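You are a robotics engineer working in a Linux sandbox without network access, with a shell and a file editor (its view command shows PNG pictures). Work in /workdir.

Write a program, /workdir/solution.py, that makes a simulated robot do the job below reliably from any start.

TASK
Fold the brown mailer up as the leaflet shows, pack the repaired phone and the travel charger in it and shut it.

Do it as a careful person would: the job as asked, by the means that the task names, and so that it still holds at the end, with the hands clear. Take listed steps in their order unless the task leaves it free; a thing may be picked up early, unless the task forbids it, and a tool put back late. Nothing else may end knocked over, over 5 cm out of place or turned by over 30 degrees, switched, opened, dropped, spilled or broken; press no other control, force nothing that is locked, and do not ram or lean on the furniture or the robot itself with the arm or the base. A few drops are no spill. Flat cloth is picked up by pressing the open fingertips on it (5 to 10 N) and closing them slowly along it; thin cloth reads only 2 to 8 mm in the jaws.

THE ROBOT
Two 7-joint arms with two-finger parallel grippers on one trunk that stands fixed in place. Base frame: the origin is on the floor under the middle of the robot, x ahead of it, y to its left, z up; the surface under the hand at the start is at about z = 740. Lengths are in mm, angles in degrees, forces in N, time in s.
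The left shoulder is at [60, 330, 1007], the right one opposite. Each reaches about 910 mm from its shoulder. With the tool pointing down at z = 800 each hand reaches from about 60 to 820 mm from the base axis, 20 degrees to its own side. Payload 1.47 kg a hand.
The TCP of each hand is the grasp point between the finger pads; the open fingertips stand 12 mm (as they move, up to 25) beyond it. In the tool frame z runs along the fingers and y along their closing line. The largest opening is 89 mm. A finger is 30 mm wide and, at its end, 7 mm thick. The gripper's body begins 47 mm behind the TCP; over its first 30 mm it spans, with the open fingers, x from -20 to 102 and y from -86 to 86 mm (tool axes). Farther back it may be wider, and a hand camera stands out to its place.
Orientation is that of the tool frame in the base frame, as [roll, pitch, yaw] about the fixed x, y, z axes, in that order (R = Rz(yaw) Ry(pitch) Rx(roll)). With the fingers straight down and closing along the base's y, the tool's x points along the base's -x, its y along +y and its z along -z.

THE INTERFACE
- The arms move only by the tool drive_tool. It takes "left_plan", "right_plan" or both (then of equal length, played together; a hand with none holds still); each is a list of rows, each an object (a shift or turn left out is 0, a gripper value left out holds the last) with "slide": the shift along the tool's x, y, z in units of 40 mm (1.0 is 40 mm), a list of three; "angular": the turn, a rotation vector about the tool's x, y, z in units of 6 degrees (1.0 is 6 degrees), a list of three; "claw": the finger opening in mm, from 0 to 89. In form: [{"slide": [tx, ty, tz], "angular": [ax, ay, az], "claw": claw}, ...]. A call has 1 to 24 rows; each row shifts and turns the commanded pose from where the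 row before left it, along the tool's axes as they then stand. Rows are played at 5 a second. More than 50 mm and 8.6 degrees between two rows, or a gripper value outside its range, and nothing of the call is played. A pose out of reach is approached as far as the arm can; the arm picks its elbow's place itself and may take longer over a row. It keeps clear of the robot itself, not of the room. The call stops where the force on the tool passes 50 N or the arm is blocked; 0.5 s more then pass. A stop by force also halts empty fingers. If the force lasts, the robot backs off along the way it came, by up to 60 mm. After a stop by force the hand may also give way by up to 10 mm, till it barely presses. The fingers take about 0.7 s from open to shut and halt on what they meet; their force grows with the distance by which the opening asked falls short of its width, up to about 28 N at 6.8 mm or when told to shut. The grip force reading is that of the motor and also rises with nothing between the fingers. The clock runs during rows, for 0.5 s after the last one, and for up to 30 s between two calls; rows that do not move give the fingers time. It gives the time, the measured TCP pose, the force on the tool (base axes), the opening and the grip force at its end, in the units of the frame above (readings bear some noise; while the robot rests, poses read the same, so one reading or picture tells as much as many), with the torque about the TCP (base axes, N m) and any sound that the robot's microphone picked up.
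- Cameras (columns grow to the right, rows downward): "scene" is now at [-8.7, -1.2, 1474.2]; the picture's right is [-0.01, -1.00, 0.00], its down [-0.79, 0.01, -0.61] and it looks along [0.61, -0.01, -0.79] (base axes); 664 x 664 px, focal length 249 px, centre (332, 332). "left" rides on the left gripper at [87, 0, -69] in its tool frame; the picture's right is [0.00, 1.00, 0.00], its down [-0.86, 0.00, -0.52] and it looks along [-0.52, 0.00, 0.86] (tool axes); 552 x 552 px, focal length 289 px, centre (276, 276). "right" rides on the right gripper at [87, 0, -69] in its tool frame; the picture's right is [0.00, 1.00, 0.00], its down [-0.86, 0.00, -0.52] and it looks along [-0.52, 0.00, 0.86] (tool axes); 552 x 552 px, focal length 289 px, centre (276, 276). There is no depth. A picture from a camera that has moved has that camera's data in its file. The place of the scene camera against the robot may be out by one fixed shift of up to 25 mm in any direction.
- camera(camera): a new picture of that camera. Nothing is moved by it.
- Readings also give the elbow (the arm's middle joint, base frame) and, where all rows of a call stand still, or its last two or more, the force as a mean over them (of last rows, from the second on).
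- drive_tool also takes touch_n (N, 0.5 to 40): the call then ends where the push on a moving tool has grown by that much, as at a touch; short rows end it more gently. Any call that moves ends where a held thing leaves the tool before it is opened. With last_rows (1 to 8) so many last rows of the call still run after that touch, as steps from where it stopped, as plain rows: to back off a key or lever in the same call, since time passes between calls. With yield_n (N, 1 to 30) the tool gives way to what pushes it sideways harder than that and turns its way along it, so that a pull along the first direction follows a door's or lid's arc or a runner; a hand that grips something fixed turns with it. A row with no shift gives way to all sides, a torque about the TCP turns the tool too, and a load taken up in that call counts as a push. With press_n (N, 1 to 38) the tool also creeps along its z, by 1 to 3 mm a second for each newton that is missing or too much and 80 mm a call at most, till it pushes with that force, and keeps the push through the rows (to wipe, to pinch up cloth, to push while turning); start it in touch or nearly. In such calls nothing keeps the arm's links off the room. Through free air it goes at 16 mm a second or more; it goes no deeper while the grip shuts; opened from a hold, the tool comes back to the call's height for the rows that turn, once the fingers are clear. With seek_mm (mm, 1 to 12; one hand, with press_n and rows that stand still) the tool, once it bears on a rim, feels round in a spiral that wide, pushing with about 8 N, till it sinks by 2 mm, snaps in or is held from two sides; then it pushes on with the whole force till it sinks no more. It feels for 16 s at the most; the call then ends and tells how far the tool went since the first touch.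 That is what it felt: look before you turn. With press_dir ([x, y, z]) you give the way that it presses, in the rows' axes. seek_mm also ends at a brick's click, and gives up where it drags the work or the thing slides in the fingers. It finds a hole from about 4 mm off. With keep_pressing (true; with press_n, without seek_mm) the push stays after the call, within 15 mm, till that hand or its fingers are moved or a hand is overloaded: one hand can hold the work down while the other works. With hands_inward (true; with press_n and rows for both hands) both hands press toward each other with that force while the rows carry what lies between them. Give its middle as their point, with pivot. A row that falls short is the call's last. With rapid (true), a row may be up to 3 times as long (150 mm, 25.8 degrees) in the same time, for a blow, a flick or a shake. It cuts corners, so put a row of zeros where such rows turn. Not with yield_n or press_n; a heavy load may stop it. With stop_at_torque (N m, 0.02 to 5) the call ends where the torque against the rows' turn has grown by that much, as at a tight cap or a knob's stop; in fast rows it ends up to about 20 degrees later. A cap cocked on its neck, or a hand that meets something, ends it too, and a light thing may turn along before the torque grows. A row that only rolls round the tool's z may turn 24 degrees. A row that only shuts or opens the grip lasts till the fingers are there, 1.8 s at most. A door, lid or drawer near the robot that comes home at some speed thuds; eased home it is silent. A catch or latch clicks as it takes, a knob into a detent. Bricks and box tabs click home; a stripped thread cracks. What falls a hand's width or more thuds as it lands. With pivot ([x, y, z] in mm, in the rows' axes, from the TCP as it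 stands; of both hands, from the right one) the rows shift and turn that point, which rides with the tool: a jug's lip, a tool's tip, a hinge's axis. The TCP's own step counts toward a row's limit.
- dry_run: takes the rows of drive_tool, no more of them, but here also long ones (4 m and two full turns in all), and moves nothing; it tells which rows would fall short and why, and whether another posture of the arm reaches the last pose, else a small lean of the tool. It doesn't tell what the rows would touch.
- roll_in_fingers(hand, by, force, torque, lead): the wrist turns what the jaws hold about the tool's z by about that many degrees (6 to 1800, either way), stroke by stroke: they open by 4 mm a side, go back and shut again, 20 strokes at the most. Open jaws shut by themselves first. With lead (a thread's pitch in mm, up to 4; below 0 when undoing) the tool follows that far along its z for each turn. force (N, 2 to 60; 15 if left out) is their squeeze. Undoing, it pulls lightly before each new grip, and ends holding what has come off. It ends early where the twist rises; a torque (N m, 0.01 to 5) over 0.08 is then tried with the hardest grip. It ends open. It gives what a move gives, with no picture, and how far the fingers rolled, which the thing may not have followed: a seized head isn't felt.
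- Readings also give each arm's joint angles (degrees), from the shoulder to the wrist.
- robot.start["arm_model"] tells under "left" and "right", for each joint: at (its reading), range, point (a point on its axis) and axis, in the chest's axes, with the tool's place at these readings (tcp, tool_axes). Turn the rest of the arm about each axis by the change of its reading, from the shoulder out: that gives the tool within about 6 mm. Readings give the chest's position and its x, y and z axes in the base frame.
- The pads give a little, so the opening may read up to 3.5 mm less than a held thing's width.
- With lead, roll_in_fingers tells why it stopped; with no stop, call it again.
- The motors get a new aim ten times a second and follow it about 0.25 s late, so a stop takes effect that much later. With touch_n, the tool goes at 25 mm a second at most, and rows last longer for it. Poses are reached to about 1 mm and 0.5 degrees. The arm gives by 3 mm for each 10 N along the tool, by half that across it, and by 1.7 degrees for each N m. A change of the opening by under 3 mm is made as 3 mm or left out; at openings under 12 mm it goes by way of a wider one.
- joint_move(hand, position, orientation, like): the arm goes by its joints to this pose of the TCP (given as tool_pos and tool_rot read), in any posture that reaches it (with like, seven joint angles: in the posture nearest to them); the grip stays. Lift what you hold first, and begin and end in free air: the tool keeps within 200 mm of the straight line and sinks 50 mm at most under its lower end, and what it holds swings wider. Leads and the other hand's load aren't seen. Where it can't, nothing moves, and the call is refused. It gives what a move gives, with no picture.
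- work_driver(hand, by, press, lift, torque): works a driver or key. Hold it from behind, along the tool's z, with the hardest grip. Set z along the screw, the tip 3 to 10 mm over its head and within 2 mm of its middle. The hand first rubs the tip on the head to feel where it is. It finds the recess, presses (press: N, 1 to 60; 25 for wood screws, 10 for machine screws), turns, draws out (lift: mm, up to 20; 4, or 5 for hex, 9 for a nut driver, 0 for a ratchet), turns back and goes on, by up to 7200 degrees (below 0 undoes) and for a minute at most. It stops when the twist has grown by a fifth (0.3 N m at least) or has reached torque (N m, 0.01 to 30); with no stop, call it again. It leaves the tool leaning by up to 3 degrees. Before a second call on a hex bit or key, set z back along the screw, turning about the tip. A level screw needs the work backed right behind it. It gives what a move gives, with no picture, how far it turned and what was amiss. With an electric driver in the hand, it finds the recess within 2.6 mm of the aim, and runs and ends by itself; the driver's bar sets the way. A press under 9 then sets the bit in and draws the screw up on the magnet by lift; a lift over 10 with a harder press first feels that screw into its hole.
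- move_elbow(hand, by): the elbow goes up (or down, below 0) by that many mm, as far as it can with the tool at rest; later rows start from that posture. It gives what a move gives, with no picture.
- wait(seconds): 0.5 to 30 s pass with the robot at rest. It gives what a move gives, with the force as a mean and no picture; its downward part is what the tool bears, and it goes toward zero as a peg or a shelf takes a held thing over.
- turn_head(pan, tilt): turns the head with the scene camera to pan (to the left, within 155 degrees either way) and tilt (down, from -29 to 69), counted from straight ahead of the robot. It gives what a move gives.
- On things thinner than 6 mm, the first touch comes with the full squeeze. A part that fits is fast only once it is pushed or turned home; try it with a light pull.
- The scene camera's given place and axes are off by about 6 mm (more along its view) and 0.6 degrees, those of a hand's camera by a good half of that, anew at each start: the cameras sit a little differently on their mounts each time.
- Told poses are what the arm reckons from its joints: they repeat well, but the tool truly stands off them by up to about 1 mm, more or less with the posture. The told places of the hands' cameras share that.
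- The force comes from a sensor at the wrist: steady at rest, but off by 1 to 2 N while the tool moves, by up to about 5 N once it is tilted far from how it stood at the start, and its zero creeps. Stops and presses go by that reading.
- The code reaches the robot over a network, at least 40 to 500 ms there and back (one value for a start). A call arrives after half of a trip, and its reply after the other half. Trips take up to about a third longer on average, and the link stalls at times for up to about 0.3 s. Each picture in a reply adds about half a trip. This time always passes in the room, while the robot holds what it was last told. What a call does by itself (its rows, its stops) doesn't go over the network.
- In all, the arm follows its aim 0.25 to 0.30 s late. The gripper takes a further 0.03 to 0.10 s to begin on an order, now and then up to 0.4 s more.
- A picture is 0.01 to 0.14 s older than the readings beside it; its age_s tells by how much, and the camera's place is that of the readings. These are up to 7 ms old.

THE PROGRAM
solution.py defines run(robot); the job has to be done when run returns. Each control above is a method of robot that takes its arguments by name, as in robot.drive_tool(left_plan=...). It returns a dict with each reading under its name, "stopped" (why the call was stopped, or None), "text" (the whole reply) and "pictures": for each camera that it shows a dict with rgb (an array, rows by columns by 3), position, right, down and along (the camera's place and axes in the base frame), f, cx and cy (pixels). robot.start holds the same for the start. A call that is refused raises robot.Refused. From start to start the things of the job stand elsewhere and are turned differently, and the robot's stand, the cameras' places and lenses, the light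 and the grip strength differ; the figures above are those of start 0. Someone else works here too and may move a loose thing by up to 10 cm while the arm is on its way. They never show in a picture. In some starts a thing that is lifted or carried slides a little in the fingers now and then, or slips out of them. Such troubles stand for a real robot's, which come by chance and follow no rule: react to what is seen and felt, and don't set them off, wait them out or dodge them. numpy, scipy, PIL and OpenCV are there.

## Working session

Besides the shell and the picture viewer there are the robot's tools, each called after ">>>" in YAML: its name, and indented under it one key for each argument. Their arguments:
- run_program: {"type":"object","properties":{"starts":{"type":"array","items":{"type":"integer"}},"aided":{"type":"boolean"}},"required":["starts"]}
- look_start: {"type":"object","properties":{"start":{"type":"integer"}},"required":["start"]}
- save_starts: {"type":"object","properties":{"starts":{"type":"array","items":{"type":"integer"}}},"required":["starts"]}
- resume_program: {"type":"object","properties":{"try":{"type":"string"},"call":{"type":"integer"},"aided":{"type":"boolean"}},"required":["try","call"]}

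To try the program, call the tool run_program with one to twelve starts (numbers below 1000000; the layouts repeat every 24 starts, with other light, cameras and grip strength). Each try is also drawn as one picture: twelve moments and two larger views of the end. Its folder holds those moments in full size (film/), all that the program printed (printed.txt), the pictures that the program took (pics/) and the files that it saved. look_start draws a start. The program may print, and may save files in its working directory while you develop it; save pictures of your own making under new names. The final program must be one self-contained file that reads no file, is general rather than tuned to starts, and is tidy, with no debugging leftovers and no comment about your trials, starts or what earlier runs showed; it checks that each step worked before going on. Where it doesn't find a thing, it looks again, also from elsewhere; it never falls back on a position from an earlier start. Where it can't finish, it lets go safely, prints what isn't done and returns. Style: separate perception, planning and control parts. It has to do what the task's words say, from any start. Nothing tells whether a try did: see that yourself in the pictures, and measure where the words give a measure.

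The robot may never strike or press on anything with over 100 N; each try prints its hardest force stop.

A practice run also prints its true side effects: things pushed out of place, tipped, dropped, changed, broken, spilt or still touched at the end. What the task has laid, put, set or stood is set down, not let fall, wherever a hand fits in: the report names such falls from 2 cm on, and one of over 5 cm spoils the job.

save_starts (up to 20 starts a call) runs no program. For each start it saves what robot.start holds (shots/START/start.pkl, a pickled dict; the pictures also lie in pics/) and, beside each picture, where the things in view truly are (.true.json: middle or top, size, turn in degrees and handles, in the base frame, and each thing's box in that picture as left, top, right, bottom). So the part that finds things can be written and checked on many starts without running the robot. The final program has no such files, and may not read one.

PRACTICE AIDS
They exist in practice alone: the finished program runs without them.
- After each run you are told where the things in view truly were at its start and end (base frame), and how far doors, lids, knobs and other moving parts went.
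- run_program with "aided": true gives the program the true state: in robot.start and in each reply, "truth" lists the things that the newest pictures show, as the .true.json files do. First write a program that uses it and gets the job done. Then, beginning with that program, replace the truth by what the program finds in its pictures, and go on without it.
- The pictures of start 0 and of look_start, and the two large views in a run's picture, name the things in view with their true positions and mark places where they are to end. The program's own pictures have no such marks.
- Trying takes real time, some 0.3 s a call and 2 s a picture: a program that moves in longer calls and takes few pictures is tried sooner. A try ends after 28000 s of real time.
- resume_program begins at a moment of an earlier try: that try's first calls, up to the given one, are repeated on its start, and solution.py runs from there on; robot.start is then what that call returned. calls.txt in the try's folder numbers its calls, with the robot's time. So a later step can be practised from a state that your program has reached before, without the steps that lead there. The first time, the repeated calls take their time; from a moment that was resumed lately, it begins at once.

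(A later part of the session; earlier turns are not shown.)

```bash
cd /workdir/dev; cat lib0.py lib1.py model.py plan.py
```

```text
import numpy as np, time, json
from scipy.spatial.transform import Rotation as Rot
from kin import Arm
np.set_printoptions(precision=1,suppress=True,linewidth=200)
def rot(ax,deg):
    ax={'x':[1,0,0],'y':[0,1,0],'z':[0,0,1]}[ax] if isinstance(ax,str) else ax
    ax=np.array(ax,float); return Rot.from_rotvec(ax/np.linalg.norm(ax)*np.radians(deg)).as_matrix()
D=np.diag([-1.,1,-1])
V=lambda *a: np.array(a,float)
def tipz(w):
    y=w/2+26.0-35.0
    return 59.1+np.sqrt(55.0**2-y*y)+61-149.8
def toolR(cam_az,tilt_az=0,tilt=0):
    """tool down, camera toward azimuth cam_az (deg); then the hand body leans toward azimuth tilt_az by tilt"""
    R=rot('z',cam_az+180)@D
    a=np.radians(tilt_az)
    return rot([-np.sin(a),np.cos(a),0],tilt)@R
H={'l':'left','r':'right'}
class Bot:
    def __init__(s,robot):
        s.robot=robot; s.r=robot.start; s.T={}; s.upd(robot.start); s.n=0
        s.cmd={h:s.pose(h) for h in H.values()}; s.w={h:s.r[h+'_grip_width'] for h in H.values()}
        import pickle; s.model=pickle.load(open('/workdir/shots/0/start.pkl','rb'))
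        s.setframe()
    def setframe(s):
        m=s.T['brown mailer']; s.o,s.B=V(m['centre'][0],m['centre'][1],740), rot('z',m['yaw'])
    def upd(s,r):
        if 'left_tool_pos' in r: s.r=r
        for t in r.get('truth',[]) or []: s.T[t['name'].replace('brown mailer ','')]=t
        s.last=r
        return r
    def pose(s,h): return np.array(s.r[h+'_tool_pos']), Rot.from_euler('xyz',s.r[h+'_tool_rot'],degrees=True).as_matrix()
    def F(s,h): return np.array(s.r[h+'_contact_force'])
    def call(s,name,**k):
        s.n+=1
        return s.upd(getattr(s.robot,name)(**k))
    def sync(s,h):
        p,R=s.pose(h); f=R.T@s.F(h); s.cmd[h]=(p-R@(f*V(.6,.6,.55)),R)
    def rows(s,p0,R0,p,R,n,claw=None):
        rv=Rot.from_matrix(R0.T@R).as_rotvec(); rows=[];Rc=R0
        for i in range(n):
            rows.append({'slide':[float(v) for v in Rc.T@(p-p0)/n/40],'angular':[float(v) for v in np.degrees(rv)/n/6]})
            if claw is not None: rows[-1]['claw']=float(claw)
            Rc=Rc@Rot.from_rotvec(rv/n).as_matrix()
        return rows
    def tcp(s,p,R,off=(0,0,0)):
        R=s.B@R; return s.o+s.B@np.array(p,float)-R@np.array(off,float),R
    def path(s,paths,step=40,astep=8,**k):
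        """paths: hand -> list of (p,R,claw) world TCP poses"""
        hs=list(paths); plans={h:[] for h in hs}; cur={h:s.cmd[h] for h in hs}
        for i in range(len(paths[hs[0]])):
            n=1
            for h in hs:
                p,R,c=paths[h][i]; p0,R0=cur[h]
                a=np.degrees(np.linalg.norm(Rot.from_matrix(R0.T@R).as_rotvec()))
                n=int(max(n,np.ceil(np.linalg.norm(p-p0)/step),np.ceil(a/astep)))
            for h in hs:
                p,R,c=paths[h][i]; plans[h]+=s.rows(*cur[h],p,R,n,c); cur[h]=(p,R)
                if c is not None: s.w[h]=c
        for i in range(0,len(plans[hs[0]]),24):
            r=s.call('drive_tool',**{h+'_plan':plans[h][i:i+24] for h in hs},**k)
            short=[l for l in r['text'].split('\n') if 'out of reach' in l]
            if short: print('  SHORT',short[0][:220])
            if r['stopped'] or short:
                if r['stopped'] and 'as was asked' not in r['stopped']: print('  STOP',hs,r['stopped'][:150])
                for h in hs: s.sync(h)
                return False
        s.cmd.update(cur)
        if 'press_n' in k:
            for h in hs: s.sync(h)
        return True
    def tipoff(s,w,side=0,dy=0,dz=0,dx=0): return V(dx,side*(w/2+dy),tipz(w)+dz)
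    def go(s,h,p,R,w=None,side=0,**k):
        """fingertip point (side 0: between fingers; +-1 pad edge of that finger) to p in box frame"""
        return s.seq(h,[(p,R,w)],side,**k)
    def seq(s,h,wps,side=0,**k):
        return s.path({h:s.conv(h,wps,side)},**k)
    def conv(s,h,wps,side=0):
        out=[]; w=s.w[h]
        for a in wps:
            c=a[2] if len(a)>2 else None
            if c is not None: w=c
            out.append((*s.tcp(a[0],a[1],s.tipoff(w,side)),c))
        return out
    def where(s,h,side=0,cmd=False):
        p,R=s.cmd[h] if cmd else s.pose(h); return s.B.T@(p+R@s.tipoff(s.r[h+'_grip_width'],side)-s.o)
    def press(s,h,n,rows=5):
        s.call('drive_tool',**{h+'_plan':[{}]*rows},press_n=n,keep_pressing=True); s.sync(h)
    def natural(s,h,p,R):
        arm=Arm(s.model,h); sg=-1 if h=='left' else 1
        sh=arm.pt[0]; w=p-R[:,2]*200; az=np.arctan2(*(w-sh)[1::-1]); best=None
        for q7 in (-2,0,2):
          for q5 in (0,-1,1):
            q,ok=arm.ik(p,R,np.array([sg*az,0.3,0,1.8,q5,1.0,q7]))
            if ok:
                c=abs(q[2])+0.3*abs(q[6])+0.3*abs(q[4])
                if best is None or c<best[0]: best=(c,q)
        return None if best is None else np.degrees(best[1])
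    def jgo(s,h,p,R,side=0):
        p,R=s.tcp(p,R,s.tipoff(s.w[h],side)); q=s.natural(h,p,R)
        r=s.call('joint_move',hand=h,position=list(map(float,p)),orientation=list(map(float,Rot.from_matrix(R).as_euler('xyz',degrees=True))),like=[float(v) for v in q])
        s.cmd[h]=(p,R)
        if r['stopped']: print('  jgo',h,r['stopped']); s.sync(h)
    def cam(s,c): return s.call('camera',camera=c)['pictures'][c]
    def ang(s,n): return s.T[n]['now'] if n in s.T else None
    def show(s,tag='',hs='lr',side=0):
        m=s.T['brown mailer']; d=s.B.T@(V(*m['centre'])-s.o)
        ab=lambda n:''.join(w[0] for w in n.split()).upper()
        snd=[l for l in s.last['text'].split('\n') if 'sound' in l or 'hear' in l or 'click' in l]
        print(f'[{s.n}] {tag}',*[f'{h}{s.where(H[h],side)} e{s.where(H[h],side)-s.where(H[h],side,True)} F{s.B.T@s.F(H[h])}' for h in hs],
          f'box{d[:2]}',m['yaw'],m['tilt'] or '',' '.join(f'{ab(n)}={t["now"]:.0f}' for n,t in s.T.items() if 'now' in t and abs(t['now'])>0.5),*snd)
    def hold(s,h,p,R,w,n,above=30):
        p=V(*p)
        s.go(h,p+V(0,0,above),R,w); s.go(h,p+V(0,0,7),R)
        s.go(h,p+V(0,0,-6),R,touch_n=2,step=4)
        s.call('drive_tool',**{h+'_plan':[{}]*5},press_n=n,keep_pressing=True,press_dir=[float(v) for v in (s.B@R).T@V(0,0,-1)]); s.sync(h)
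    def lift(s,h,dz=40):
        s.sync(h); p,R=s.cmd[h]
        for i in range(3):
            if s.path({h:[(p+V(0,0,dz),R,None)]}): break
    def drag(s,h,o2,yaw2,at=(0,20,0),az=180,n=12):
        R=toolR(az); p=V(*at)
        s.jgo(h,p+V(0,0,120),R); s.go(h,p+V(0,0,10),R,80); s.go(h,p+V(0,0,-6),R,touch_n=2,step=4)
        p[2]=s.where(h)[2]-n*.55; s.go(h,p,R)
        s.o,s.B=V(*o2,740),rot('z',yaw2); s.go(h,p,R,step=15,astep=4); s.lift(h,60); s.show('dragged',''); s.cam('scene'); s.setframe()
    def resume(s):
        s.cam('scene'); s.setframe()
        for h in H.values(): s.sync(h)
def aim(body,cam):
    """tool frame whose body lies along `body` from the fingertips, with the camera toward `cam`"""
    z=-np.array(body,float); z/=np.linalg.norm(z); x=np.array(cam,float); x=x-z*(x@z); x/=np.linalg.norm(x)
    return np.stack([x,np.cross(z,x),z],1)
def sph(az,lean):
    a,l=np.radians([az,lean]); return V(np.sin(l)*np.cos(a),np.sin(l)*np.sin(a),np.cos(l))
def mirror(wps,sx):
    if sx>0: return wps
    M=np.diag([-1.,1,1]); return [(M@a[0],M@a[1]@np.diag([1.,-1,1]),*a[2:]) for a in wps]
import numpy as np, time, json
from scipy.spatial.transform import Rotation as Rot
from kin import Arm
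from lib0 import rot,D,V,tipz,toolR,aim,sph,mirror
np.set_printoptions(precision=1,suppress=True,linewidth=200)
H={'l':'left','r':'right'}
def ang_between(A,B): return np.degrees(np.linalg.norm(Rot.from_matrix(A.T@B).as_rotvec()))
class Bot:
    def __init__(s,robot,resume=False):
        s.robot=robot; s.r=robot.start; s.T={}; s.upd(robot.start); s.n=0
        if 'left_tool_pos' not in s.r or resume: s.call('wait',seconds=.5); s.cam('scene')
        s.w={h:s.r[h+'_grip_width'] for h in H.values()}
        s.zero={h:np.zeros(3) for h in H.values()}; s.cmd={}
        for h in H.values(): s.sync(h)
        import pickle; s.model=pickle.load(open('/workdir/shots/0/start.pkl','rb'))
        s.setframe()
    def setframe(s):
        m=s.T['brown mailer']; s.o,s.B=V(m['centre'][0],m['centre'][1],740), rot('z',m['yaw'])
    def upd(s,r):
        if 'left_tool_pos' in r: s.r=r
        for t in r.get('truth',[]) or []: s.T[t['name'].replace('brown mailer ','')]=t
        s.last=r
        for l in r['text'].split('\n'):
            if any(k in l for k in('sound','click','thud','microphone')): print('   SOUND',l[:150])
        return r
    def pose(s,h): return np.array(s.r[h+'_tool_pos']), Rot.from_euler('xyz',s.r[h+'_tool_rot'],degrees=True).as_matrix()
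    def Fw(s,h): return np.array(s.r[h+'_contact_force'])-s.zero[h]
    def F(s,h): return s.B.T@s.Fw(h)
    def tare(s,h): s.zero[h]=np.array(s.r[h+'_contact_force'])
    def call(s,name,**k):
        s.n+=1
        return s.upd(getattr(s.robot,name)(**k))
    def sync(s,h,load=True):
        p,R=s.pose(h); f=s.Fw(h); s.cmd[h]=(p-(f*.55 if load and np.linalg.norm(f)>2.5 else 0),R)
    def rows(s,p0,R0,p,R,n,w0=None,w=None):
        rv=Rot.from_matrix(R0.T@R).as_rotvec(); rows=[];Rc=R0
        for i in range(n):
            rows.append({'slide':[float(v) for v in Rc.T@(p-p0)/n/40],'angular':[float(v) for v in np.degrees(rv)/n/6]})
            if w is not None and w!=w0: rows[-1]['claw']=float(w)
            Rc=Rc@Rot.from_rotvec(rv/n).as_matrix()
        return rows
    def tcp(s,p,R,off=(0,0,0)):
        R=s.B@R; return s.o+s.B@np.array(p,float)-R@np.array(off,float),R
    def path(s,paths,step=40,astep=8,**k):
        """paths: hand -> list of (p,R,claw) world TCP poses"""
        hs=list(paths); pts={h:[] for h in hs}; cur={h:s.cmd[h] for h in hs}
        for i in range(len(paths[hs[0]])):
            n=1
            for h in hs:
                p,R,c=paths[h][i]; p0,R0=cur[h]
                n=int(max(n,np.ceil(np.linalg.norm(p-p0)/step),np.ceil(ang_between(R0,R)/astep)))
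            for h in hs:
                p,R,c=paths[h][i]; p0,R0=cur[h]; rv=Rot.from_matrix(R0.T@R).as_rotvec()
                pts[h]+=[(p0+(p-p0)*t,R0@Rot.from_rotvec(rv*t).as_matrix(),c) for t in np.arange(1,n+1)/n]; cur[h]=(p,R)
        i=0; N=len(pts[hs[0]]); retries=0
        while i<N:
            plans={}; m=min(24,N-i)
            for h in hs:
                c=s.cmd[h]; rows=[]
                for p,R,w in pts[h][i:i+m]:
                    d=p-c[0]; L=np.linalg.norm(d); p=c[0]+d*min(1,49/max(L,1e-9))
                    rv=Rot.from_matrix(c[1].T@R).as_rotvec(); rv*=min(1,np.radians(8.5)/max(np.linalg.norm(rv),1e-9)); R=c[1]@Rot.from_rotvec(rv).as_matrix()
                    rows+=s.rows(*c,p,R,1,s.w[h],w); c=(p,R)
                    if w is not None: s.w[h]=w
                plans[h]=rows; s.cmd[h]=c
            r=s.call('drive_tool',**{h+'_plan':plans[h] for h in hs},**k)
            short=[l for l in r['text'].split('\n') if 'out of reach' in l]
            if short: print('  SHORT',short[0][:220],[s.r[h+'_joint angles'] for h in hs]); raise SystemExit
            st=r['stopped']
            if st and 'left the tool' in st and retries<20:
                print('  (left tool)',st[:40]); retries+=1
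                for h in hs: s.sync(h,False)
                i+=max(0,int(st.split('row ')[1].split()[0])-1); continue
            if st or short:
                if st and 'as was asked' not in st: print('  STOP',hs,st[:150])
                for h in hs: s.sync(h,not(st and 'now the measured' in st))
                return False
            i+=m
        if 'press_n' in k:
            for h in hs: s.sync(h)
        return True
    def tipoff(s,w,side=0): return V(0,side*w/2,tipz(w))
    def go(s,h,p,R,w=None,side=0,**k): return s.seq(h,[(p,R,w)],side,**k)
    def seq(s,h,wps,side=0,**k): return s.path({h:s.conv(h,wps,side)},**k)
    def conv(s,h,wps,side=0):
        out=[]; w=s.w[h]
        for a in wps:
            c=a[2] if len(a)>2 else None
            if c is not None: w=c
            out.append((*s.tcp(a[0],a[1],s.tipoff(w,side)),c))
        return out
    def shift(s,h,d,w=None,**k):
        p,R=s.cmd[h]; return s.path({h:[(p+s.B@V(*d),R,w)]},**k)
    def claw(s,h,w): return s.shift(h,(0,0,0),w)
    def where(s,h,side=0,cmd=False):
        p,R=s.cmd[h] if cmd else s.pose(h); return s.B.T@(p+R@s.tipoff(s.r[h+'_grip_width'],side)-s.o)
    def natural(s,h,p,R):
        arm=Arm(s.model,h); sg=-1 if h=='left' else 1
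        sh=arm.pt[0]; w=p-R[:,2]*200; az=np.arctan2(*(w-sh)[1::-1]); best=None
        for q7 in (-2,0,2):
          for q5 in (0,-1,1):
            q,ok=arm.ik(p,R,np.array([sg*az,0.3,0,1.8,q5,1.0,q7]))
            if ok:
                c=abs(q[2])+0.3*abs(q[6])+0.3*abs(q[4])
                if best is None or c<best[0]: best=(c,q)
        return None if best is None else np.degrees(best[1])
    def jgo(s,h,p,R,side=0):
        p,R=s.tcp(p,R,s.tipoff(s.w[h],side)); q=s.natural(h,p,R)
        r=s.call('joint_move',hand=h,position=list(map(float,p)),orientation=list(map(float,Rot.from_matrix(R).as_euler('xyz',degrees=True))),like=[float(v) for v in q])
        s.cmd[h]=(p,R)
        if r['stopped']: print('  jgo',h,r['stopped']); s.sync(h)
        s.tare(h)
    def posture(s,h,poses,psis=(0,20,40,55,70)):
        arm=Arm(s.model,h); out=1 if h=='left' else -1; best=None
        p,R=poses[0]; az=np.arctan2(*(p-R[:,2]*200-arm.pt[0])[1::-1])
        for psi in np.radians(psis):
            q=np.array([-out*az-1.3*np.sign(psi),.1+abs(psi),1.3*np.sign(psi),2.3,-psi,1.0,0]); Q=[]
            x,R0,P,A=arm.fk(q); q[6]=np.arctan2(R[:,0]@R0[:,1],R[:,0]@R0[:,0])*np.sign(A[6]@R0[:,2])
            for pose in poses:
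                q,ok=arm.iks(*pose,q,psi); Q.append(q)
                if not ok: break
            if not ok: continue
            Q=np.array(Q); mid=(Q.max(0)+Q.min(0))/2; Q-=np.round((mid-(arm.lo+arm.hi)/2)/2/np.pi)*2*np.pi
            mar=np.minimum(Q-arm.lo,arm.hi-Q).min()
            c=4*max(0,.55-mar)+.4*abs(psi-.35)+2*max(0,.45-Q[:,5].min())
            if getattr(s,'dbg',0)>1: print('   psi',round(np.degrees(psi)),round(c,2),np.degrees(Q.min(0)).round(),np.degrees(Q.max(0)).round())
            if mar>0 and (best is None or c<best[0]): best=(c,Q)
        return None if best is None else np.degrees(best[1])
    def enter(s,h,wps,side=0,psis=(0,20,40,55,70)):
        """joint move to the first waypoint, in a posture that suits all of them"""
        poses=[a[:2] for a in s.conv(h,wps,side)]; A=s.posture(h,poses,psis); p,R=poses[0]
        r=s.call('joint_move',hand=h,position=list(map(float,p)),orientation=list(map(float,Rot.from_matrix(R).as_euler('xyz',degrees=True))),like=[float(v) for v in A[0]])
        s.cmd[h]=(p,R); s.tare(h)
        if r['stopped']: print('  enter',h,r['stopped']); raise SystemExit
        if getattr(s,'dbg',0): print('  q',A[0].round(),A[len(A)//2].round(),A[-1].round())
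    def out(s,h,x=230,z=130):
        p=s.where(h,cmd=True); R=s.B.T@s.cmd[h][1]; sx=1 if h=='right' else -1
        s.seq(h,[(V(p[0],p[1],max(p[2],z)),R),(V(sx*max(x,sx*p[0]),np.clip(p[1],-60,0),max(p[2],z)),R)])
    def cam(s,c): return s.call('camera',camera=c)['pictures'][c]
    def ang(s,n): return s.T[n]['now'] if n in s.T else None
    def show(s,tag='',hs='lr',side=0,only=None):
        m=s.T['brown mailer']; d=s.B.T@(V(*m['centre'])-s.o); dy=(m['yaw']-np.degrees(np.arctan2(s.B[1,0],s.B[0,0]))+180)%360-180
        ab=lambda n:''.join(w[0] for w in n.split()).upper()
        A=getattr(s,'shown',{}); now={ab(n):round(t['now']) for n,t in s.T.items() if 'now' in t}
        ch=' '.join(f'{k}={v}' for k,v in now.items() if A.get(k,0)!=v); s.shown=now
        print(f'[{s.n}] {tag}',*[f'{h}{s.where(H[h],side)} F{s.F(H[h])}' for h in hs],
          (f'box{d[:2]} {dy:.0f}' if np.abs(d[:2]).max()>.9 or abs(dy)>.9 else ''),(f"tilt{m['tilt']}" if m['tilt'] else ''),ch)
    def push(s,h,F,n=3,tol=2):
        """make the tool push with F (box frame)"""
        for i in range(n):
            e=V(*F)+s.F(h)
            if np.abs(e).max()<tol: break
            s.shift(h,e*.5,step=6)
    def hold(s,h,p,R,w,F,above=30,keep=True):
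        p=V(*p)
        s.seq(h,[(p+V(0,0,above),R,w),(p+V(0,0,12),R)]); s.sync(h,False); s.tare(h)
        s.go(h,p+V(0,0,-6),R,touch_n=2,step=4); s.push(h,F,4)
        if keep:
            s.call('drive_tool',**{h+'_plan':[{}]*2},press_n=-F[2],keep_pressing=True,press_dir=[float(v) for v in (s.B@R).T@V(0,0,-1)]); s.sync(h)
    def lift(s,h,dz=40):
        s.push(h,(0,0,-3),1); s.shift(h,(0,0,dz)); s.sync(h,False)
    def drag(s,h,o2,yaw2,at=(0,20,0),az=180,n=20):
        R=toolR(az); p=V(*at)
        s.jgo(h,p+V(0,0,120),R); s.hold(h,p,R,89,(0,0,-n),keep=False); p=s.where(h,cmd=True)
        s.o,s.B=V(*o2,740),rot('z',yaw2); s.go(h,p,R,step=15,astep=4); s.show('dragged',h[0]);s.lift(h,60); s.show('up',''); s.cam('scene'); s.setframe()
import numpy as np, cv2, pickle
from lib0 import rot,V,tipz,toolR,Rot,aim,sph,mirror
from kin import Arm
T=2.7
def rect(x0,x1,y0,y1): return [(x0,y0),(x1,y0),(x1,y1),(x0,y1)]
def spec():
    S={'B':(None,None,None,rect(-98.3,98.3,-56.5,56.5)),
       'FW':('B',(0,-56.5),(-1,0),rect(-95,95,-117,-56.5)),
       'BW':('B',(0,56.5),(1,0),rect(-95,95,56.5,117.4)),
       'L':('BW',(0,117.4),(1,0),rect(-87,87,117.4,227.2)),
       'TF':('L',(0,227.2),(1,0),[(-80,227.2),(80,227.2),(80,262),(74,276),(60,281.5),(-60,281.5),(-74,276),(-80,262)])}
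    for n,s in (('L',-1),('R',1)):
        m=lambda P,sy=1:[(s*x,sy*y) for x,y in P]; ax=(0,-s)
        ear=[(95,59.5),(147,59.5),(147,101),(124,115),(95,116)]
        S[n+'FE']=('FW',(s*95,0),ax,m(ear,-1)); S[n+'BE']=('BW',(s*95,0),ax,m(ear))
        S[n+'OW']=('B',(s*98.3,0),ax,m(rect(98.3,159.3,-58,58)))
        S[n+'WT']=(n+'OW',(s*159.3,0),ax,m(rect(159.3,166.1,-56,56)))
        S[n+'IW']=(n+'WT',(s*166.1,0),ax,m([(166.1,-55.5),(226.3,-52.5),(226.3,52.5),(166.1,55.5)]))
        S[n+'LW']=('L',(s*87,0),ax,m([(87,120.5),(105,127),(125,145),(137,168),(137,203),(87,220)]))
    return S
S=spec()
def frames(A):
    F={}
    for n,(par,p,ax,poly) in S.items():
        if par is None: F[n]=(np.eye(3),V(0,0,T/2)); continue
        R0,t0=F[par]; R=rot([*ax,0],A.get(n,0)); p=V(*p,0)
        F[n]=(R0@R,t0+R0@(p-R@p))
    return F
def polys(A): return {n:np.c_[np.array(S[n][3]),np.zeros(len(S[n][3]))]@R.T+t for n,(R,t) in frames(A).items()}
def on(A,n,x,y,z=0):
    R,t=frames(A)[n]; return R@V(x,y,z)+t
def seg(a,b,d=2.5):
    a,b=V(*a),V(*b); return a+(b-a)*np.linspace(0,1,int(np.linalg.norm(b-a)/d)+2)[:,None]
def extr(outl,xs):
    P=np.vstack([seg(a,b) for a,b in zip(outl,outl[1:])]); return np.vstack([np.c_[np.full(len(P),x),P] for x in xs])
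def hand(w):
    t=tipz(w); h=w/2; E=(np.interp(w,(0,49,89),(52,73,86)),np.interp(w,(0,49,89),(-38,-56,-73))); out={}
    for s,nm in ((1,'+'),(-1,'-')):
        m=lambda P:[(s*y,z) for y,z in P]
        out['tip'+nm]=extr(m([(h,t-11),(h,t),(h+6.5,t),(h+7,t-11)]),np.linspace(-15,15,9))
        out['fin'+nm]=extr(m([(h,t-11),(h,t-43),(h+13,t-43),(h+13,t-11)]),np.linspace(-15,15,7))
        out['lnk'+nm]=np.vstack([extr(m([(h+13,t-43),(h+18,t-48),E,(45,-95)]),(-8,0,8)),extr(m([(h+8,t-45),(h+18,t-48),(25,-50)]),(-19,0,19))])
    ring=lambda x,y,z:np.vstack([seg(a,b,5) for a,b in zip([(-x,-y,z),(x,-y,z),(x,y,z),(-x,y,z)],[(x,-y,z),(x,y,z),(-x,y,z),(-x,-y,z)])])
    out['body']=np.vstack([ring(x,45,-48) for x in (0,10,20)]+[ring(np.interp(z,(-160,-110,-77,-48),(38,36,21,20)),50 if z>-130 else 43,z) for z in range(-52,-260,-6)])
    out['cam']=np.vstack([ring(15,16,z)+V(87,0,0) for z in range(-90,-54,5)]+[seg((30,0,-85),(80,0,-85))])
    return out
def pdist(P,R,t,poly):
    Q=(P-t)@R; a=np.array(poly,float); b=np.roll(a,-1,0); d=b-a
    q=Q[:,None,:2]-a; u=np.clip((q*d).sum(-1)/(d*d).sum(-1),0,1); e=np.linalg.norm(q-u[...,None]*d,axis=-1).min(1)
    cr=d[:,0]*q[...,1]-d[:,1]*q[...,0]; ins=(cr>=0).all(1)|(cr<=0).all(1)
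    return np.hypot(np.where(ins,0,e),Q[:,2])-T/2
def placed(p,R,w,side=0):
    o=V(*p)-R@V(0,side*w/2,tipz(w)); return {k:v@R.T+o for k,v in hand(w).items()}
def clear(p,R,w,A,side=0,lim=6):
    H=placed(p,R,w,side); F=frames(A); out=[]
    for k,P in H.items():
        if P[:,2].min()<lim: out.append((P[:,2].min(),k,'tab'))
        for n in S:
            d=pdist(P,*F[n],S[n][3]).min()
            if d<lim: out.append((d,k,n))
    return ' '.join(f'{k}/{n}:{d:.0f}' for d,k,n in sorted(out))
M=pickle.load(open('/workdir/shots/0/start.pkl','rb')); ARM={h:Arm(M,h) for h in('left','right')}
def reach(h,p,R,w=0,side=0,o=(420,0),yaw=-90,q0=None):
    B=rot('z',yaw); Rw=B@R; pw=V(*o,740)+B@V(*p)-Rw@V(0,side*w/2,tipz(w)); arm=ARM[h]; sg=-1 if h=='left' else 1
    az=np.arctan2(*(pw-Rw[:,2]*200-arm.pt[0])[1::-1]); best=None
    for q7 in (-2,0,2):
        for q5 in (0,-1,1):
            q,ok=arm.ik(pw,Rw,np.array([sg*az,0.3,0,1.8,q5,1.0,q7]),it=60)
            if ok:
                c=abs(q[2])+0.3*abs(q[6])+0.3*abs(q[4])
                if best is None or c<best[0]: best=(c,q)
    return None if best is None else np.degrees(best[1]).round().astype(int)
def render(A,hands,az=-60,el=30,s=1.2,sz=420,c=(40,20,70)):
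    a,e=np.radians([az,el]); f=-V(np.cos(a)*np.cos(e),np.sin(a)*np.cos(e),np.sin(e)); r=np.cross(f,V(0,0,1)); r/=np.linalg.norm(r); u=np.cross(r,f)
    pts=[];col=[]
    for n,(R,t) in frames(A).items():
        poly=np.array(S[n][3],np.float32); lo,hi=poly.min(0),poly.max(0); X,Y=np.meshgrid(np.arange(lo[0],hi[0],.6/s),np.arange(lo[1],hi[1],.6/s)); P=np.c_[X.ravel(),Y.ravel()]
        d=np.roll(poly,-1,0)-poly; q=P[:,None]-poly; cr=(d[:,0]*q[...,1]-d[:,1]*q[...,0])/np.linalg.norm(d,axis=1); m=(cr>=0).all(1)|(cr<=0).all(1)
        ed=np.abs(cr[m]).min(1)<1/s; sh=.55+.45*abs(R[:,2]@V(.3,-.5,.8))
        pts.append(np.c_[P[m],np.zeros(m.sum())]@R.T+t); col.append(np.where(ed[:,None],V(30,40,60),(V(110,160,210) if R[:,2]@f<0 else V(70,120,190))*sh))
    for H in hands:
        for k,P in H.items():
            for dd in (0,.8):
              for de in (0,.8):
                pts.append(P+r*dd/s+u*de/s); col.append(np.tile(V(0,0,255) if 'tip' in k else V(0,0,0) if k[:3] in('fin','lnk') else V(200,90,0),(len(P),1)))
    P=np.vstack(pts)-V(*c); C=np.vstack(col); o=np.argsort(-(P@f)); x=(P@r*s+sz/2).astype(int)[o]; y=(sz/2-P@u*s).astype(int)[o]; ok=(x>=0)&(x<sz)&(y>=0)&(y<sz)
    im=np.full((sz,sz,3),245,np.uint8); im[y[ok],x[ok]]=C[o][ok]; return im
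def inside(Q,poly):
    a=np.array(poly,float); d=np.roll(a,-1,0)-a; q=Q[:,None,:2]-a; cr=d[:,0]*q[...,1]-d[:,1]*q[...,0]
    return (cr>=0).all(1)|(cr<=0).all(1)
def touch(A,n,uv,R,w=0,side=0,gap=0):
    """fingertip place at which the hand just touches the outer face of panel n near its point uv"""
    Rp,t=frames(A)[n]; p=Rp@V(*uv,0)+t
    Q=(np.vstack([v for k,v in placed(p,R,w,side).items() if k[:3] in('tip','fin')])-t)@Rp; m=inside(Q,S[n][3])
    return p-Rp[:,2]*(Q[m,2].max()+T/2+gap)
from model import *
I=np.interp
def backpt(a):
    t=np.radians(a); r=190
    return V(62,56.5+r*np.cos(t),1.35+r*np.sin(t)), aim(sph(8,I(a,(5,140),(60,45))),V(0,I(a,(5,50),(-.3,0)),1))
W={'FW':84,'BW':84}
def earpt(sy,e,gap=0):
    n='RBE' if sy>0 else 'RFE'; A={**W,n:e}
    R=aim(sph(I(e,(30,140),(0,-15)) if sy>0 else 0,I(e,(60,140),(48,35)) if sy>0 else 30),V(.15,-1,0))
    return touch(A,n,(133,sy*82),R,gap=gap),R,A
E4={**W,'RBE':84,'RFE':84,'LBE':84,'LFE':84}
def sidept(a):
    """a: 0..90 outer wall, 90..270 rolled further"""
    ow=min(a,90); f=a-ow; A={**E4,'ROW':ow,'RWT':min(f,90),'RIW':max(f-90,0)}
    R=aim(sph(0,I(a,(30,90,180,235),(48,35,15,0))),V(.0,-1,0))
    return A,R
def frontpt(a,gap=0):
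    A={'FW':a,'BW':84}; R=rot('x',I(a,(35,70,110),(12,10,0)))@rot('y',5)@toolR(8)
    return touch(A,'FW',(66,-105),R,gap=gap),R,A

def post(h,wps,o,w=0,side=0):
    from lib1 import Bot
    b=Bot.__new__(Bot); b.model=M; b.o=V(*o,740); b.B=rot('z',-90); b.w={h:w}; b.dbg=2
    A=b.posture(h,[a[:2] for a in b.conv(h,[a[:2] for a in wps],side)])
    return None if A is None else f'min{A.min(0).round().astype(int)} max{A.max(0).round().astype(int)}'
def sideR(lean): return aim(sph(0,lean),V(0,-1,0))
SD=1 if sideR(0)[0,1]<0 else -1
def raisept(a,gap=0):
    A={**E4,'ROW':a,'RWT':10}; R=sideR(I(a,(25,90),(38,28)))
    return touch(A,'RIW',(166.1+I(a,(25,90),(44,36)),0),R,0,SD,gap),R,0
ROLL=[((88,98),26,0),((76,91),24,20),((66,80),22,42),((62,71),20,48),((61,63),18,48),((60,52),10,47),((60,40),3,46),((61,30),0,44)]
ROLL=[(V(x,0,z),sideR(l),w) for (x,z),l,w in ROLL]
```

```bash
cd /workdir/dev; cat steps.py steps2.py kin.py
```

```text
from lib1 import *
L,Rt='left','right'
def pol(c,r,a,u):
    """point at radius r, angle a from direction u toward +z, about c"""
    t=np.radians(a); return V(*c)+r*np.cos(t)*V(*u)+r*np.sin(t)*V(0,0,1)
def az(u): return np.degrees(np.arctan2(u[1],u[0]))
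def drag2(b,o2,yaw2,pl=(-195,0,0),pr=(195,0,0)):
    P={L:V(*pl),Rt:V(*pr)}; Rw=toolR(0)
    for h in P:
        b.claw(h,0); b.jgo(h,P[h]+V(0,0,80),b.B.T@Rw); b.go(h,P[h]+V(0,0,12),b.B.T@Rw); b.tare(h)
    b.path({h:b.conv(h,[(P[h]+V(0,0,-2),b.B.T@Rw)]) for h in P},step=5)
    o1,y1=b.o,az(b.B[:,0]); ps={h:[] for h in P}
    for t in np.linspace(0,1,8):
        b.o,b.B=o1+(V(*o2,740)-o1)*t,rot('z',y1+(yaw2-y1)*t)
        for h in P: ps[h]+=b.conv(h,[(P[h]+V(0,0,-2),b.B.T@Rw)])
    b.call('drive_tool',left_plan=[{}]*4,right_plan=[{}]*4,press_n=14); b.show('pressed')
    b.path(ps,step=8,press_n=14); b.show('dragged')
    b.path({h:[(b.pose(h)[0]+V(0,0,80),b.pose(h)[1],None)] for h in P}); b.show('up',''); b.cam('scene'); b.setframe()
    for h in P: b.sync(h,False)
def flift(b,h,edge,u,r,amax,cam,pre=12,w=50,lean=6,dwell=0):
    """friction lift of the edge point (outward direction u) about a hinge r behind it"""
    u=V(*u); e=V(*edge); R=toolR(cam,az(u),lean); sd=1 if R[:,1]@u>0 else -1
    b.go(h,e+u*8+V(0,0,40),R,w,sd); b.go(h,e+u*8+V(0,0,10),R,None,sd); b.sync(h,False); b.tare(h)
    b.go(h,e+u*7+V(0,0,-5),R,None,sd,touch_n=2,step=2)
    b.shift(h,-u*9+V(0,0,-.5),step=5)
    b.push(h,-u*pre+V(0,0,-2),5,1.5); b.show('preload',h[0],sd)
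    p=b.where(h,sd,True); r=r-pre*.55; c=p-u*r
    n=int(np.ceil(r*np.radians(amax)/7))
    b.seq(h,[(pol(c,r,a,u),R) for a in np.linspace(0,amax,n+1)[1:]]+[(pol(c,r,amax,u),R)]*dwell,sd); b.show('lifted',h[0],sd)
    b.seq(h,[(pol(c,r+22,amax,u),R),(pol(c,r+22,amax,u)+u*40,R)],sd); b.show('off',''); b.sync(h,False)
def invert(b):
    RL=toolR(90,90,20); b.claw(L,89)
    b.jgo(L,(0,92,100),RL); b.hold(L,(5,90,0),RL,89,(0,-7,-34)); b.setframe(); b.show('hold','l')
    b.jgo(Rt,(30,-135,80),toolR(0,-90,6))
    flift(b,Rt,(30,-117,0),(0,-1,0),173.5,62,0,pre=10,dwell=5)
    b.go(Rt,(60,-170,150),toolR(0,-90,6))
    b.lift(L,80); b.show('released','')
def front(b):
    RL=toolR(90,90,10)
    b.go(L,(-30,25,70),RL); b.hold(L,(-30,25,0),RL,89,(0,-7,-34),above=40); b.show('hold','l'); b.setframe()
    flift(b,Rt,(40,-117,0),(0,-1,0),60.5,55,0,pre=12,dwell=5)

def front2(b):
    c=(55,-56.5,1.35); u=(0,-1,0); T=lambda l: toolR(0,-55,l)
    b.seq(Rt,[((55,-140,60),T(28),0),((55,-128,12),T(28))])
    b.seq(Rt,[(pol(c,45,a,u),T(28)) for a in range(14,125,10)],step=10); b.show('124')
    b.go(Rt,pol(c,45,132,u),T(28),step=3); b.show('132')
    b.go(Rt,pol(c,45,138,u),T(28),step=3); b.show('138')
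    b.call('wait',seconds=12)
    b.seq(Rt,[(pol(c,45,a,u),T(28)) for a in range(130,49,-10)]+[((75,-110,120),T(28))],step=10); b.show('rest')
def back(b):
    b.lift(L,30); b.setframe()
    RL=toolR(90,90,0)
    b.hold(L,(-30,-5,0),RL,89,(0,0,-20)); b.show('hold','l'); b.setframe()
    back1(b)
def backpt(a):
    I=lambda *v: np.interp(a,(10,50,75,100,140),v)
    return pol((I(112,108,95,70,60),56.5,1.35),I(132,132,125,112,105),a,(0,1,0)), toolR(I(-60,-45,-35,-35,-35),I(30,45,55,55,55),I(45,45,42,35,20))
def back1(b):
    p,T=backpt(10)
    b.seq(Rt,[((190,0,150),toolR(-45,0,35)),(p+V(55,10,70),T),(p+V(45,10,0),T),(p,T)]); b.show('under')
    for a0 in (10,30,50,70):
        b.seq(Rt,[backpt(a) for a in range(a0,a0+21,5)],step=12); b.show(f'a{a0+20}','r')
    b.call('wait',seconds=3)
    b.seq(Rt,[backpt(a) for a in range(90,29,-10)]); b.show('back','')
def back2(b):
    b.lift(L,90); b.setframe(); RL=toolR(180,180,20)
    b.go(L,(-150,-5,100),toolR(135,180,10))
    b.hold(L,(-195,0,0),RL,89,(0,0,-25),above=60); b.show('hold','l'); b.setframe()
    for a0 in (30,90,110):
        b.seq(Rt,[backpt(a) for a in range(a0,{30:91,90:111,110:131}[a0],5)],step=15); b.show(f'a{a0}+','r')
    b.go(Rt,*backpt(135),step=5); b.show('135','r')
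    b.go(Rt,*backpt(139),step=5); b.show('139','r')
    b.call('wait',seconds=12); b.show('held','r')
    b.seq(Rt,[backpt(a) for a in range(130,59,-10)],step=20); b.shift(Rt,(100,0,50)); b.show('rest','')
def ear(b,h,sx,sy):
    """sx=+1 right, sy=+1 back"""
    c=V(sx*95,sy*58.5,24); r=40
    def pt(e,r=r):
        t=np.radians(e); return c+r*V(sx*np.cos(t),-sy*np.sin(t),0)
    def T(e):
        la=np.interp(e,(0,60,140),(0,0,-12 if sy>0 else 0))*sy; ln=np.interp(e,(0,90,140),(50,45,30)) if sy>0 else np.interp(e,(0,90,140),(25,20,10))
        a=la if sx>0 else 180-la
        return toolR(a-sx*90 if sy>0 else a+sx*90,a,ln)
    p=pt(-30)+V(0,sy*4,0)
    b.seq(h,[(p+V(sx*50,0,90),T(0),0),(p+V(sx*40,0,10),T(0)),(p,T(0))]); b.show('at ear',h[0])
    for e0,e1 in ((-20,40),(40,90),(90,120)):
        b.seq(h,[(pt(e),T(e)) for e in range(e0,e1+1,10)],step=10); b.show(f'e{e1}',h[0])
    b.go(h,pt(132),T(132),step=4); b.show('e132',h[0])
    b.call('wait',seconds=12)
    b.seq(h,[(pt(e),T(e)) for e in range(120,49,-10)]+[(pt(50)+V(sx*50,0,10),T(50)),(pt(50)+V(sx*60,0,90),T(50))],step=15); b.show('rest','')
from steps import *
from plan import *
def place(b,o=(435,0),yaw=-90):
    for i in range(4):
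        y=az(b.B[:,0])
        if np.hypot(*(b.o[:2]-o))<12 and abs(y-yaw)<3: break
        drag2(b,b.o[:2]+(V(*o)-b.o[:2])*1.15,y+(yaw-y)*1.15)
        print('  box',b.o,az(b.B[:,0]))
def hands(sx): return (Rt,L) if sx>0 else (L,Rt)
def holdat(b,h,p,R,w,F,z=120):
    p=V(*p); sx=1 if h==Rt else -1; d=-R[:,2]/-R[2,2]
    if b.F(h)[2]>6: b.lift(h,5)
    b.shift(h,b.B.T@-b.cmd[h][1][:,2]*70 if b.where(h)[2]<60 else (0,0,0)); b.out(h); b.claw(h,w)
    way=[(V(sx*230,-20,130),R),(p+d*z,R),(p+d*30,R),(p,R)]
    b.enter(h,way,psis=(0,20,40)); b.seq(h,way[1:3]); b.hold(h,p+V(0,0,3),R,w,F,above=15); b.show('hold',h[0]); b.setframe()
def back_1(b):
    holdat(b,L,(-20,-22,0),toolR(-90,-90,15),89,(0,0,-20))
    p,T=backpt(7); way=[(p+V(50,5,80),T),(p+V(45,5,15),T),(p,T)]
    b.enter(Rt,way+[backpt(a) for a in range(10,146,15)]); b.seq(Rt,way[1:])
    b.seq(Rt,[backpt(a) for a in range(10,106,5)],step=18); b.show('a105','r')
    b.call('wait',seconds=3)
    b.seq(Rt,[backpt(a) for a in range(100,29,-10)]); b.show('back','')
def back_2(b):
    holdat(b,L,(-195,0,0),toolR(180,180,20),89,(0,0,-25))
    for a0,a1 in ((30,100),(100,130),(130,135),(135,140)):
        b.seq(Rt,[backpt(a) for a in range(a0+5,a1+1,5)],step=18); b.show(f'a{a1}','r')
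    b.call('wait',seconds=12); b.show('held','r')
    b.seq(Rt,[backpt(a) for a in range(130,59,-10)]); b.shift(Rt,(130,0,0)); b.out(Rt); b.show('rest','')
def frontwall(b):
    holdat(b,L,(-43,12,0),toolR(-90),89,(0,-7,-34))
    P=lambda a,gap=0: frontpt(a,gap)[:2]; R=toolR(0,-90,6)
    b.enter(Rt,[(V(200,-60,130),R),(V(45,-125,0),R)]+[P(a) for a in (36,70,110,140)]); b.go(Rt,(45,-110,100),R)
    flift(b,Rt,(45,-117,0),(0,-1,0),60.5,88,0,pre=12,dwell=5)
    b.push(L,(0,0,-25))
    p,R=P(36)
    b.seq(Rt,[(p+V(0,-25,60),R,0),(p+V(0,-18,0),R),(p,R)]); b.show('under','r')
    for a0,a1 in ((35,60),(60,120),(120,130),(130,140)):
        b.seq(Rt,[P(a) for a in range(a0+5,a1+1,5)],step=10); b.show(f'a{a1}','r')
    b.call('wait',seconds=12)
    p,R=P(70); b.seq(Rt,[P(a) for a in range(130,69,-10)]+[(p+V(0,-10,70),R)],step=15); b.show('rest')
def holdbase(b,sx,F=(0,0,-25)):
    h=hands(sx)[1]; (p,R),=mirror([(V(-40,-3,0),aim(sph(180,20),V(-1,0,0)))],sx)
    holdat(b,h,p,R,0,V(*F)*V(sx,1,1))
def ears(b,sx):
    h=hands(sx)[0]
    if b.F(h)[2]>6: b.lift(h,5)
    if b.where(h)[2]<60: b.shift(h,b.B.T@-b.cmd[h][1][:,2]*80)
    b.out(h); b.claw(h,0)
    for sy in (1,-1):
        P=lambda e,gap=0: earpt(sy,e,gap)[:2]; p,R=P(0,10)
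        up=(p+V(70,0,80),R)
        if sy>0: b.enter(h,mirror([(V(240,0,130),R),up]+[earpt(y,e)[:2] for y in (1,-1) for e in (0,70,140)],sx),psis=(0,))
        b.seq(h,mirror([up,(p+V(35,0,10),R),(p,R)],sx))
        for e0,e1 in ((0,140),(148,148)):
            b.seq(h,mirror([P(e) for e in range(e0,e1+1,10)],sx),step=10); b.show(f'e{e1}',h[0])
        b.call('wait',seconds=12)
        p,R=P(70)
        b.seq(h,mirror([P(e) for e in range(130,69,-10)]+[(p+V(40,0,15),R),(p+V(70,0,70),R)],sx),step=20); b.show('rest','')

def flift2(b,h,edge,u,r,amax,cam,pre=12,w=50,lean=6):
    u=V(*u); e=V(*edge); R=toolR(cam,az(u),lean); sd=1 if R[:,1]@u>0 else -1
    b.seq(h,[(e+u*8+V(0,0,40),R,w),(e+u*8+V(0,0,10),R)],sd); b.sync(h,False); b.tare(h)
    b.go(h,e+u*7+V(0,0,-5),R,None,sd,touch_n=2,step=2)
    b.shift(h,-u*8+V(0,0,-1),step=5)
    b.push(h,-u*pre+V(0,0,-3),5,1.2); b.show('preload',h[0],sd)
    p=b.where(h,sd,True); r=r-pre*.55; c=p-u*r; a1=np.degrees(12/r)
    b.seq(h,[(pol(c,r,a,u),R) for a in np.linspace(0,a1,4)[1:]],sd); b.show('begun',h[0],sd)
    n=int(np.ceil(r*np.radians(amax-a1)/7))
    b.seq(h,[(pol(c,r,a,u),R) for a in np.linspace(a1,amax,n+1)[1:]],sd); b.show('lifted',h[0],sd)
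    b.call('wait',seconds=2)
    b.seq(h,[(pol(c,r+22,amax,u),R),(pol(c,r+22,amax,u)+u*40,R)],sd); b.show('off',''); b.sync(h,False)
def clear_hand(b,h):
    if b.F(h)[2]>6: b.lift(h,5)
    if b.where(h)[2]<60: b.shift(h,b.B.T@-b.cmd[h][1][:,2]*80)
    b.out(h)
def frontpush(b):
    P=lambda a,gap=0: frontpt(a,gap)[:2]
    b.push(L,(0,0,-25)); p,R=P(36)
    b.seq(Rt,[(p+V(0,-25,60),R,0),(p+V(0,-18,0),R),(p,R)]); b.show('under','r')
    for a0,a1 in ((35,60),(60,120),(120,130),(130,140),(140,145)):
        b.seq(Rt,[P(a) for a in range(a0+5,a1+1,5)],step=10); b.show(f'a{a1}','r')
    b.call('wait',seconds=12)
    p,R=P(70); b.seq(Rt,[P(a) for a in range(130,69,-10)]+[(p+V(0,-10,70),R)],step=15); b.show('rest')
def sidelift(b,sx):
    h=hands(sx)[0]; clear_hand(b,h); b.claw(h,50)
    way=mirror([(V(240,0,130),sideR(6)),(V(210,0,0),sideR(6))]+[raisept(a) for a in (25,60,90)]+ROLL[::2]+[(V(92,0,30),sideR(0))],sx)
    b.enter(h,[a[:2] for a in way],psis=(60,))
    flift2(b,h,(sx*226.3,-3,0),(sx,0,0),128,60,-90,pre=8)
def roll(b,sx):
    h=hands(sx)[0]; sd=SD*sx; p,R,_=raisept(22)
    b.seq(h,mirror([(p+V(45,0,80),R,0),(p+V(25,0,0),R),(p,R)],sx),sd); b.show('under',h[0],sd)
    for a0,a1 in ((20,60),(60,90)):
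        b.seq(h,mirror([raisept(a) for a in range(a0+5,a1+1,5)],sx),sd,step=12); b.show(f'a{a1}',h[0],sd)
    for i,a in enumerate(mirror(ROLL,sx)):
        b.seq(h,[a],sd,step=6); b.show(f'roll{i}',h[0],sd)
    for w in (32,22,14,8,0):
        b.seq(h,mirror([(V(min(101-w,96-w/2),0,30),sideR(0),w)],sx),sd); b.show(f'w{w} {b.r[h+"_grip_width"]}',h[0],sd)
    b.cam(h); b.cam('scene')
    b.claw(h,30); b.show('open',h[0],sd); b.shift(h,(0,0,70)); b.show('up','')
import numpy as np, pickle
from scipy.spatial.transform import Rotation as Rot
def rodr(a,t):
    K=np.array([[0,-a[2],a[1]],[a[2],0,-a[0]],[-a[1],a[0],0]]); return np.eye(3)+np.sin(t)*K+(1-np.cos(t))*K@K
class Arm:
    def __init__(s,start,h):
        m=start['arm_model'][h]; c=np.array(start['chest position'])
        s.at=np.radians(m['at']); s.lo,s.hi=np.radians(m['range']).T
        s.pt=np.array(m['point'])+c; s.ax=np.array(m['axis']); s.ax/=np.linalg.norm(s.ax,axis=1)[:,None]
        s.tcp=np.array(m['tcp'])+c; s.R=np.array(m['tool_axes']).T
    def fk(s,q):
        R=np.eye(3); t=np.zeros(3); P=[];A=[]
        for i in range(7):
            P.append(R@s.pt[i]+t); A.append(R@s.ax[i])
            Ri=rodr(s.ax[i],q[i]-s.at[i]); t=t+R@(s.pt[i]-Ri@s.pt[i]); R=R@Ri
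        return R@s.tcp+t,R@s.R,np.array(P),np.array(A)
    def ik(s,p,Rg,q,it=100,margin=3,fix=False):
        q=q.copy(); m=np.radians(margin)
        for _ in range(it):
            x,R,P,A=s.fk(q)
            e=np.r_[(p-x)/200,Rot.from_matrix(Rg@R.T).as_rotvec()]
            if np.linalg.norm(e)<1e-3: return q,True
            J=np.r_[np.cross(A,x-P).T/200,A.T]
            if fix: J[:,2]=0
            dq=J.T@np.linalg.solve(J@J.T+0.003*np.eye(6),e)
            dq*=min(1,0.3/np.abs(dq).max())
            q=np.clip(q+dq,s.lo+m,s.hi-m)
        return q,False
if __name__=='__main__':
    from lib0 import V,rot,D
    d=pickle.load(open('/workdir/shots/0/start.pkl','rb'))
    for h in('left','right'):
        a=Arm(d,h); print(h,a.fk(np.zeros(7)))
    a=Arm(d,'left')
    for tilt in (-30,-15,0,15,30,45,60,80):
        for r in np.arange(900,400,-10):
            q,ok=a.ik(V(60+r,330,770),rot('y',-tilt)@D,np.radians([0,30,0,90,0,60,-170.]))
            if ok: print(tilt,r,np.degrees(q)); break
def iks(s,p,Rg,q,psi,it=40):
    """IK with the elbow swung outward by psi (rad) about the shoulder-wrist line; joints are not limited"""
    out=np.sign(s.pt[0][1])
    for _ in range(it):
        x,R,P,A=s.fk(q); a=P[5]-P[0]; a/=np.linalg.norm(a); n=np.cross(a,[0,0,1.]); n=rodr(a,-out*psi)@n/np.linalg.norm(n)
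        e=np.r_[(p-x)/200,Rot.from_matrix(Rg@R.T).as_rotvec(),-(P[3]-P[0])@n/300]
        if np.linalg.norm(e)<5e-3: return q,True
        g=np.r_[np.cross(A[:3],P[3]-P[:3])@n/300,np.zeros(4)]
        J=np.r_[np.cross(A,x-P).T/200,A.T,[g]]; dq=J.T@np.linalg.solve(J@J.T+.002*np.eye(7),e); q=q+dq*min(1,.5/np.abs(dq).max())
    return q,False
Arm.iks=iks
```

```bash
cd /workdir; cat runs/038_start9/printed.txt | tail -50; ls runs/038_start9 runs/038_start9/pics; ls start0/pics pics | head -30
```

```text
[6] under r[  66.5 -114.1    4.3] F[-0.5 -0.3  0. ]   BW=79 LBE=-1 FW=42 L=5 TF=1
[7] a60 r[ 66.2 -99.1  32.8] F[ 0.1 -2.1 -0.3]   FW=59
[8] a120 r[ 65.9 -40.   48.5] F[-1.1 -3.4  1. ]   FW=118
[9] a130 r[ 65.9 -32.1  43.8] F[-0.3 -3.9  0.3]   FW=128
[10] a140 r[ 66.1 -25.   39.2] F[-0.9 -5.7  2.8]   FW=137 RFE=-3 LFE=-3
[11] a145 r[ 66.3 -22.5  36.5] F[ 0.  -7.7  4.4]   FW=140 RFE=-10 LFE=-10
[13] rest l[-45.1  13.7   2.4] F[ 0.6  0.8 24.1] r[ 66.1 -99.9 110.8] F[-0.3 -0.4 -0.3]   FW=69 RFE=-1 LFE=-1
CP 13
[28] hold l[-40.4  -3.4   7.5] F[-0.1 -0.4 25.5] box[-4.2 -4.9] 0  BW=78
[33] e140 r[81.1 25.1 31.4] F[10.9  0.  -0.1] box[-3.8  5.1] 3 tilt1 BW=87 LOW=1
[34] e148 r[71.7 26.2 29.6] F[ 0.8 -1.1  0.5] box[-4.8  6.2] 4  BW=76 L=4
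[36] rest box[-4.8  6.2] 4  
[38] e140 r[ 76.  -22.5  30.3] F[1.1 0.3 0.7] box[-4.8  6.2] 4  FW=75 RFE=148
[39] e148 r[ 71.9 -24.6  30. ] F[0.6 0.4 0.7] box[-4.8  6.2] 4  FW=73 RFE=154
[41] rest box[-3.8  6.1] 4  FW=72 RFE=91
CP 41
[58] hold r[39.2 -1.8  7.5] F[ 5.  -1.2 30.4] box[-5.9  3.2] 4  LOW=0
[63] e140 l[-75.7  22.9  30.4] F[-1.7 -0.   0.2]   BW=79 LBE=136
[64] e148 l[-70.8  25.   29.8] F[-0.4 -0.2  0.3]   BW=76 LBE=141
[66] rest   BW=74 LBE=84
[68] e140 l[-76.  -23.3  30.5] F[-0.8  1.1  1.2] box[-1.   0.1] 0  FW=81 LFE=137
[69] e148 l[-71.8 -25.4  30.1] F[-0.8  0.8  0.3] box[-1.   0.1] 0  FW=79 LFE=144
[71] rest box[-1.   0.1] 0  FW=77 LFE=85
[72] ears l[-191.1  -29.1   99.7] F[0.2 0.4 0.3] r[44.3 -8.   7.5] F[ 4.5 -1.2 29.8] box[-1.   0.1] 0  RLW=9
CP 72
[79] preload l[-232.6   -2.3    0.4] F[-9.  -0.4  2.5] box[-2.8 -7.7] 5  BW=81 L=5 RLW=7 LLW=6
[80] begun l[-231.5   -2.6   11.9] F[-6.5  0.6  0.6] box[-2.8 -7.7] 5  LWT=4 LIW=4
[81] lifted l[-167.    -3.6  107.8] F[-0.1 -0.3  0.1] box[-2.8 -7.7] 5  LOW=1 LWT=-1
[83] off box[-2.8 -7.7] 5  LIW=0
CP 83
[84] under l[-209.4   -0.3   33.9] F[-0.1 -0.6  0.2] box[-2.8 -7.7] 5  
[85] a60 l[-156.2    0.3   94.6] F[-0.2 -0.6 -0.1] box[-2.8 -7.7] 5  
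[86] a90 l[-97.4   0.4 106.2] F[-0.7 -0.3  0.2] box[-2.8 -7.7] 5  
[87] roll0 l[-88.6  -0.5  98.8] F[-0.3 -0.3  0. ] box[-2.8 -7.7] 5  
[88] roll1 l[-76.5   0.6  91.1] F[-0.2 -0.8  0.2] box[-2.8 -7.7] 5  
[89] roll2 l[-66.7  -0.1  80.7] F[-0.1 -0.7  0.3] box[-2.8 -7.7] 5  
[90] roll3 l[-62.4   0.2  71.8] F[-0.2 -0.6  0.2] box[-2.8 -7.7] 5  
[91] roll4 l[-61.9   0.3  64.9] F[-1.3 -0.3  2.2] box[-2.8 -7.7] 5  
[92] roll5 l[-60.1   0.5  52.9] F[-0.3 -0.2 -0.1] box[-2.8 -7.7] 5  BW=77 L=4 LLW=7
[93] roll6 l[-61.   -0.3  40.4] F[-0.5 -0.4  0.2] box[-2.8 -7.7] 5  
[94] roll7 l[-60.7   0.2  31.4] F[-0.4 -0.4  0.2] box[-2.8 -7.7] 5  
[95] w32 31.9 l[-69.6  -0.1  30.7] F[ 0.  -0.7  0.4] box[-2.8 -7.7] 5  LBE=90
[96] w22 22.0 l[-79.3  -0.5  30.7] F[-0.3 -0.5  0.5] box[-2.8 -7.7] 5  
[97] w14 14.1 l[-87.   -0.4  30.1] F[-0.2 -0.7  0.6] box[-2.8 -7.7] 5  BW=76
[98] w8 8.4 l[-91.6  -0.2  30.5] F[-0.5 -0.7  0. ] box[-2.8 -7.7] 5  LBE=92
[99] w0 4.0 l[-97.   -0.4  30.3] F[-7.1 -3.2  4.8] box[-2.8 -7.7] 5  LBE=90
[102] open l[-85.8  -0.4  30.5] F[ 0.  -0.5  0.5] box[-2.8 -7.7] 5  LBE=84
[103] up box[-2.8 -7.7] 5  
runs/038_start9:
calls.txt
film
film.png
pics
printed.txt
solution.py

runs/038_start9/pics:
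215_scene.json
215_scene.png
293_scene.json
293_scene.png
322_left.json
322_left.png
323_scene.json
323_scene.png
pics:

start0/pics:
000_left.json
000_left.png
000_right.json
000_right.png
000_scene.json
000_scene.png
```

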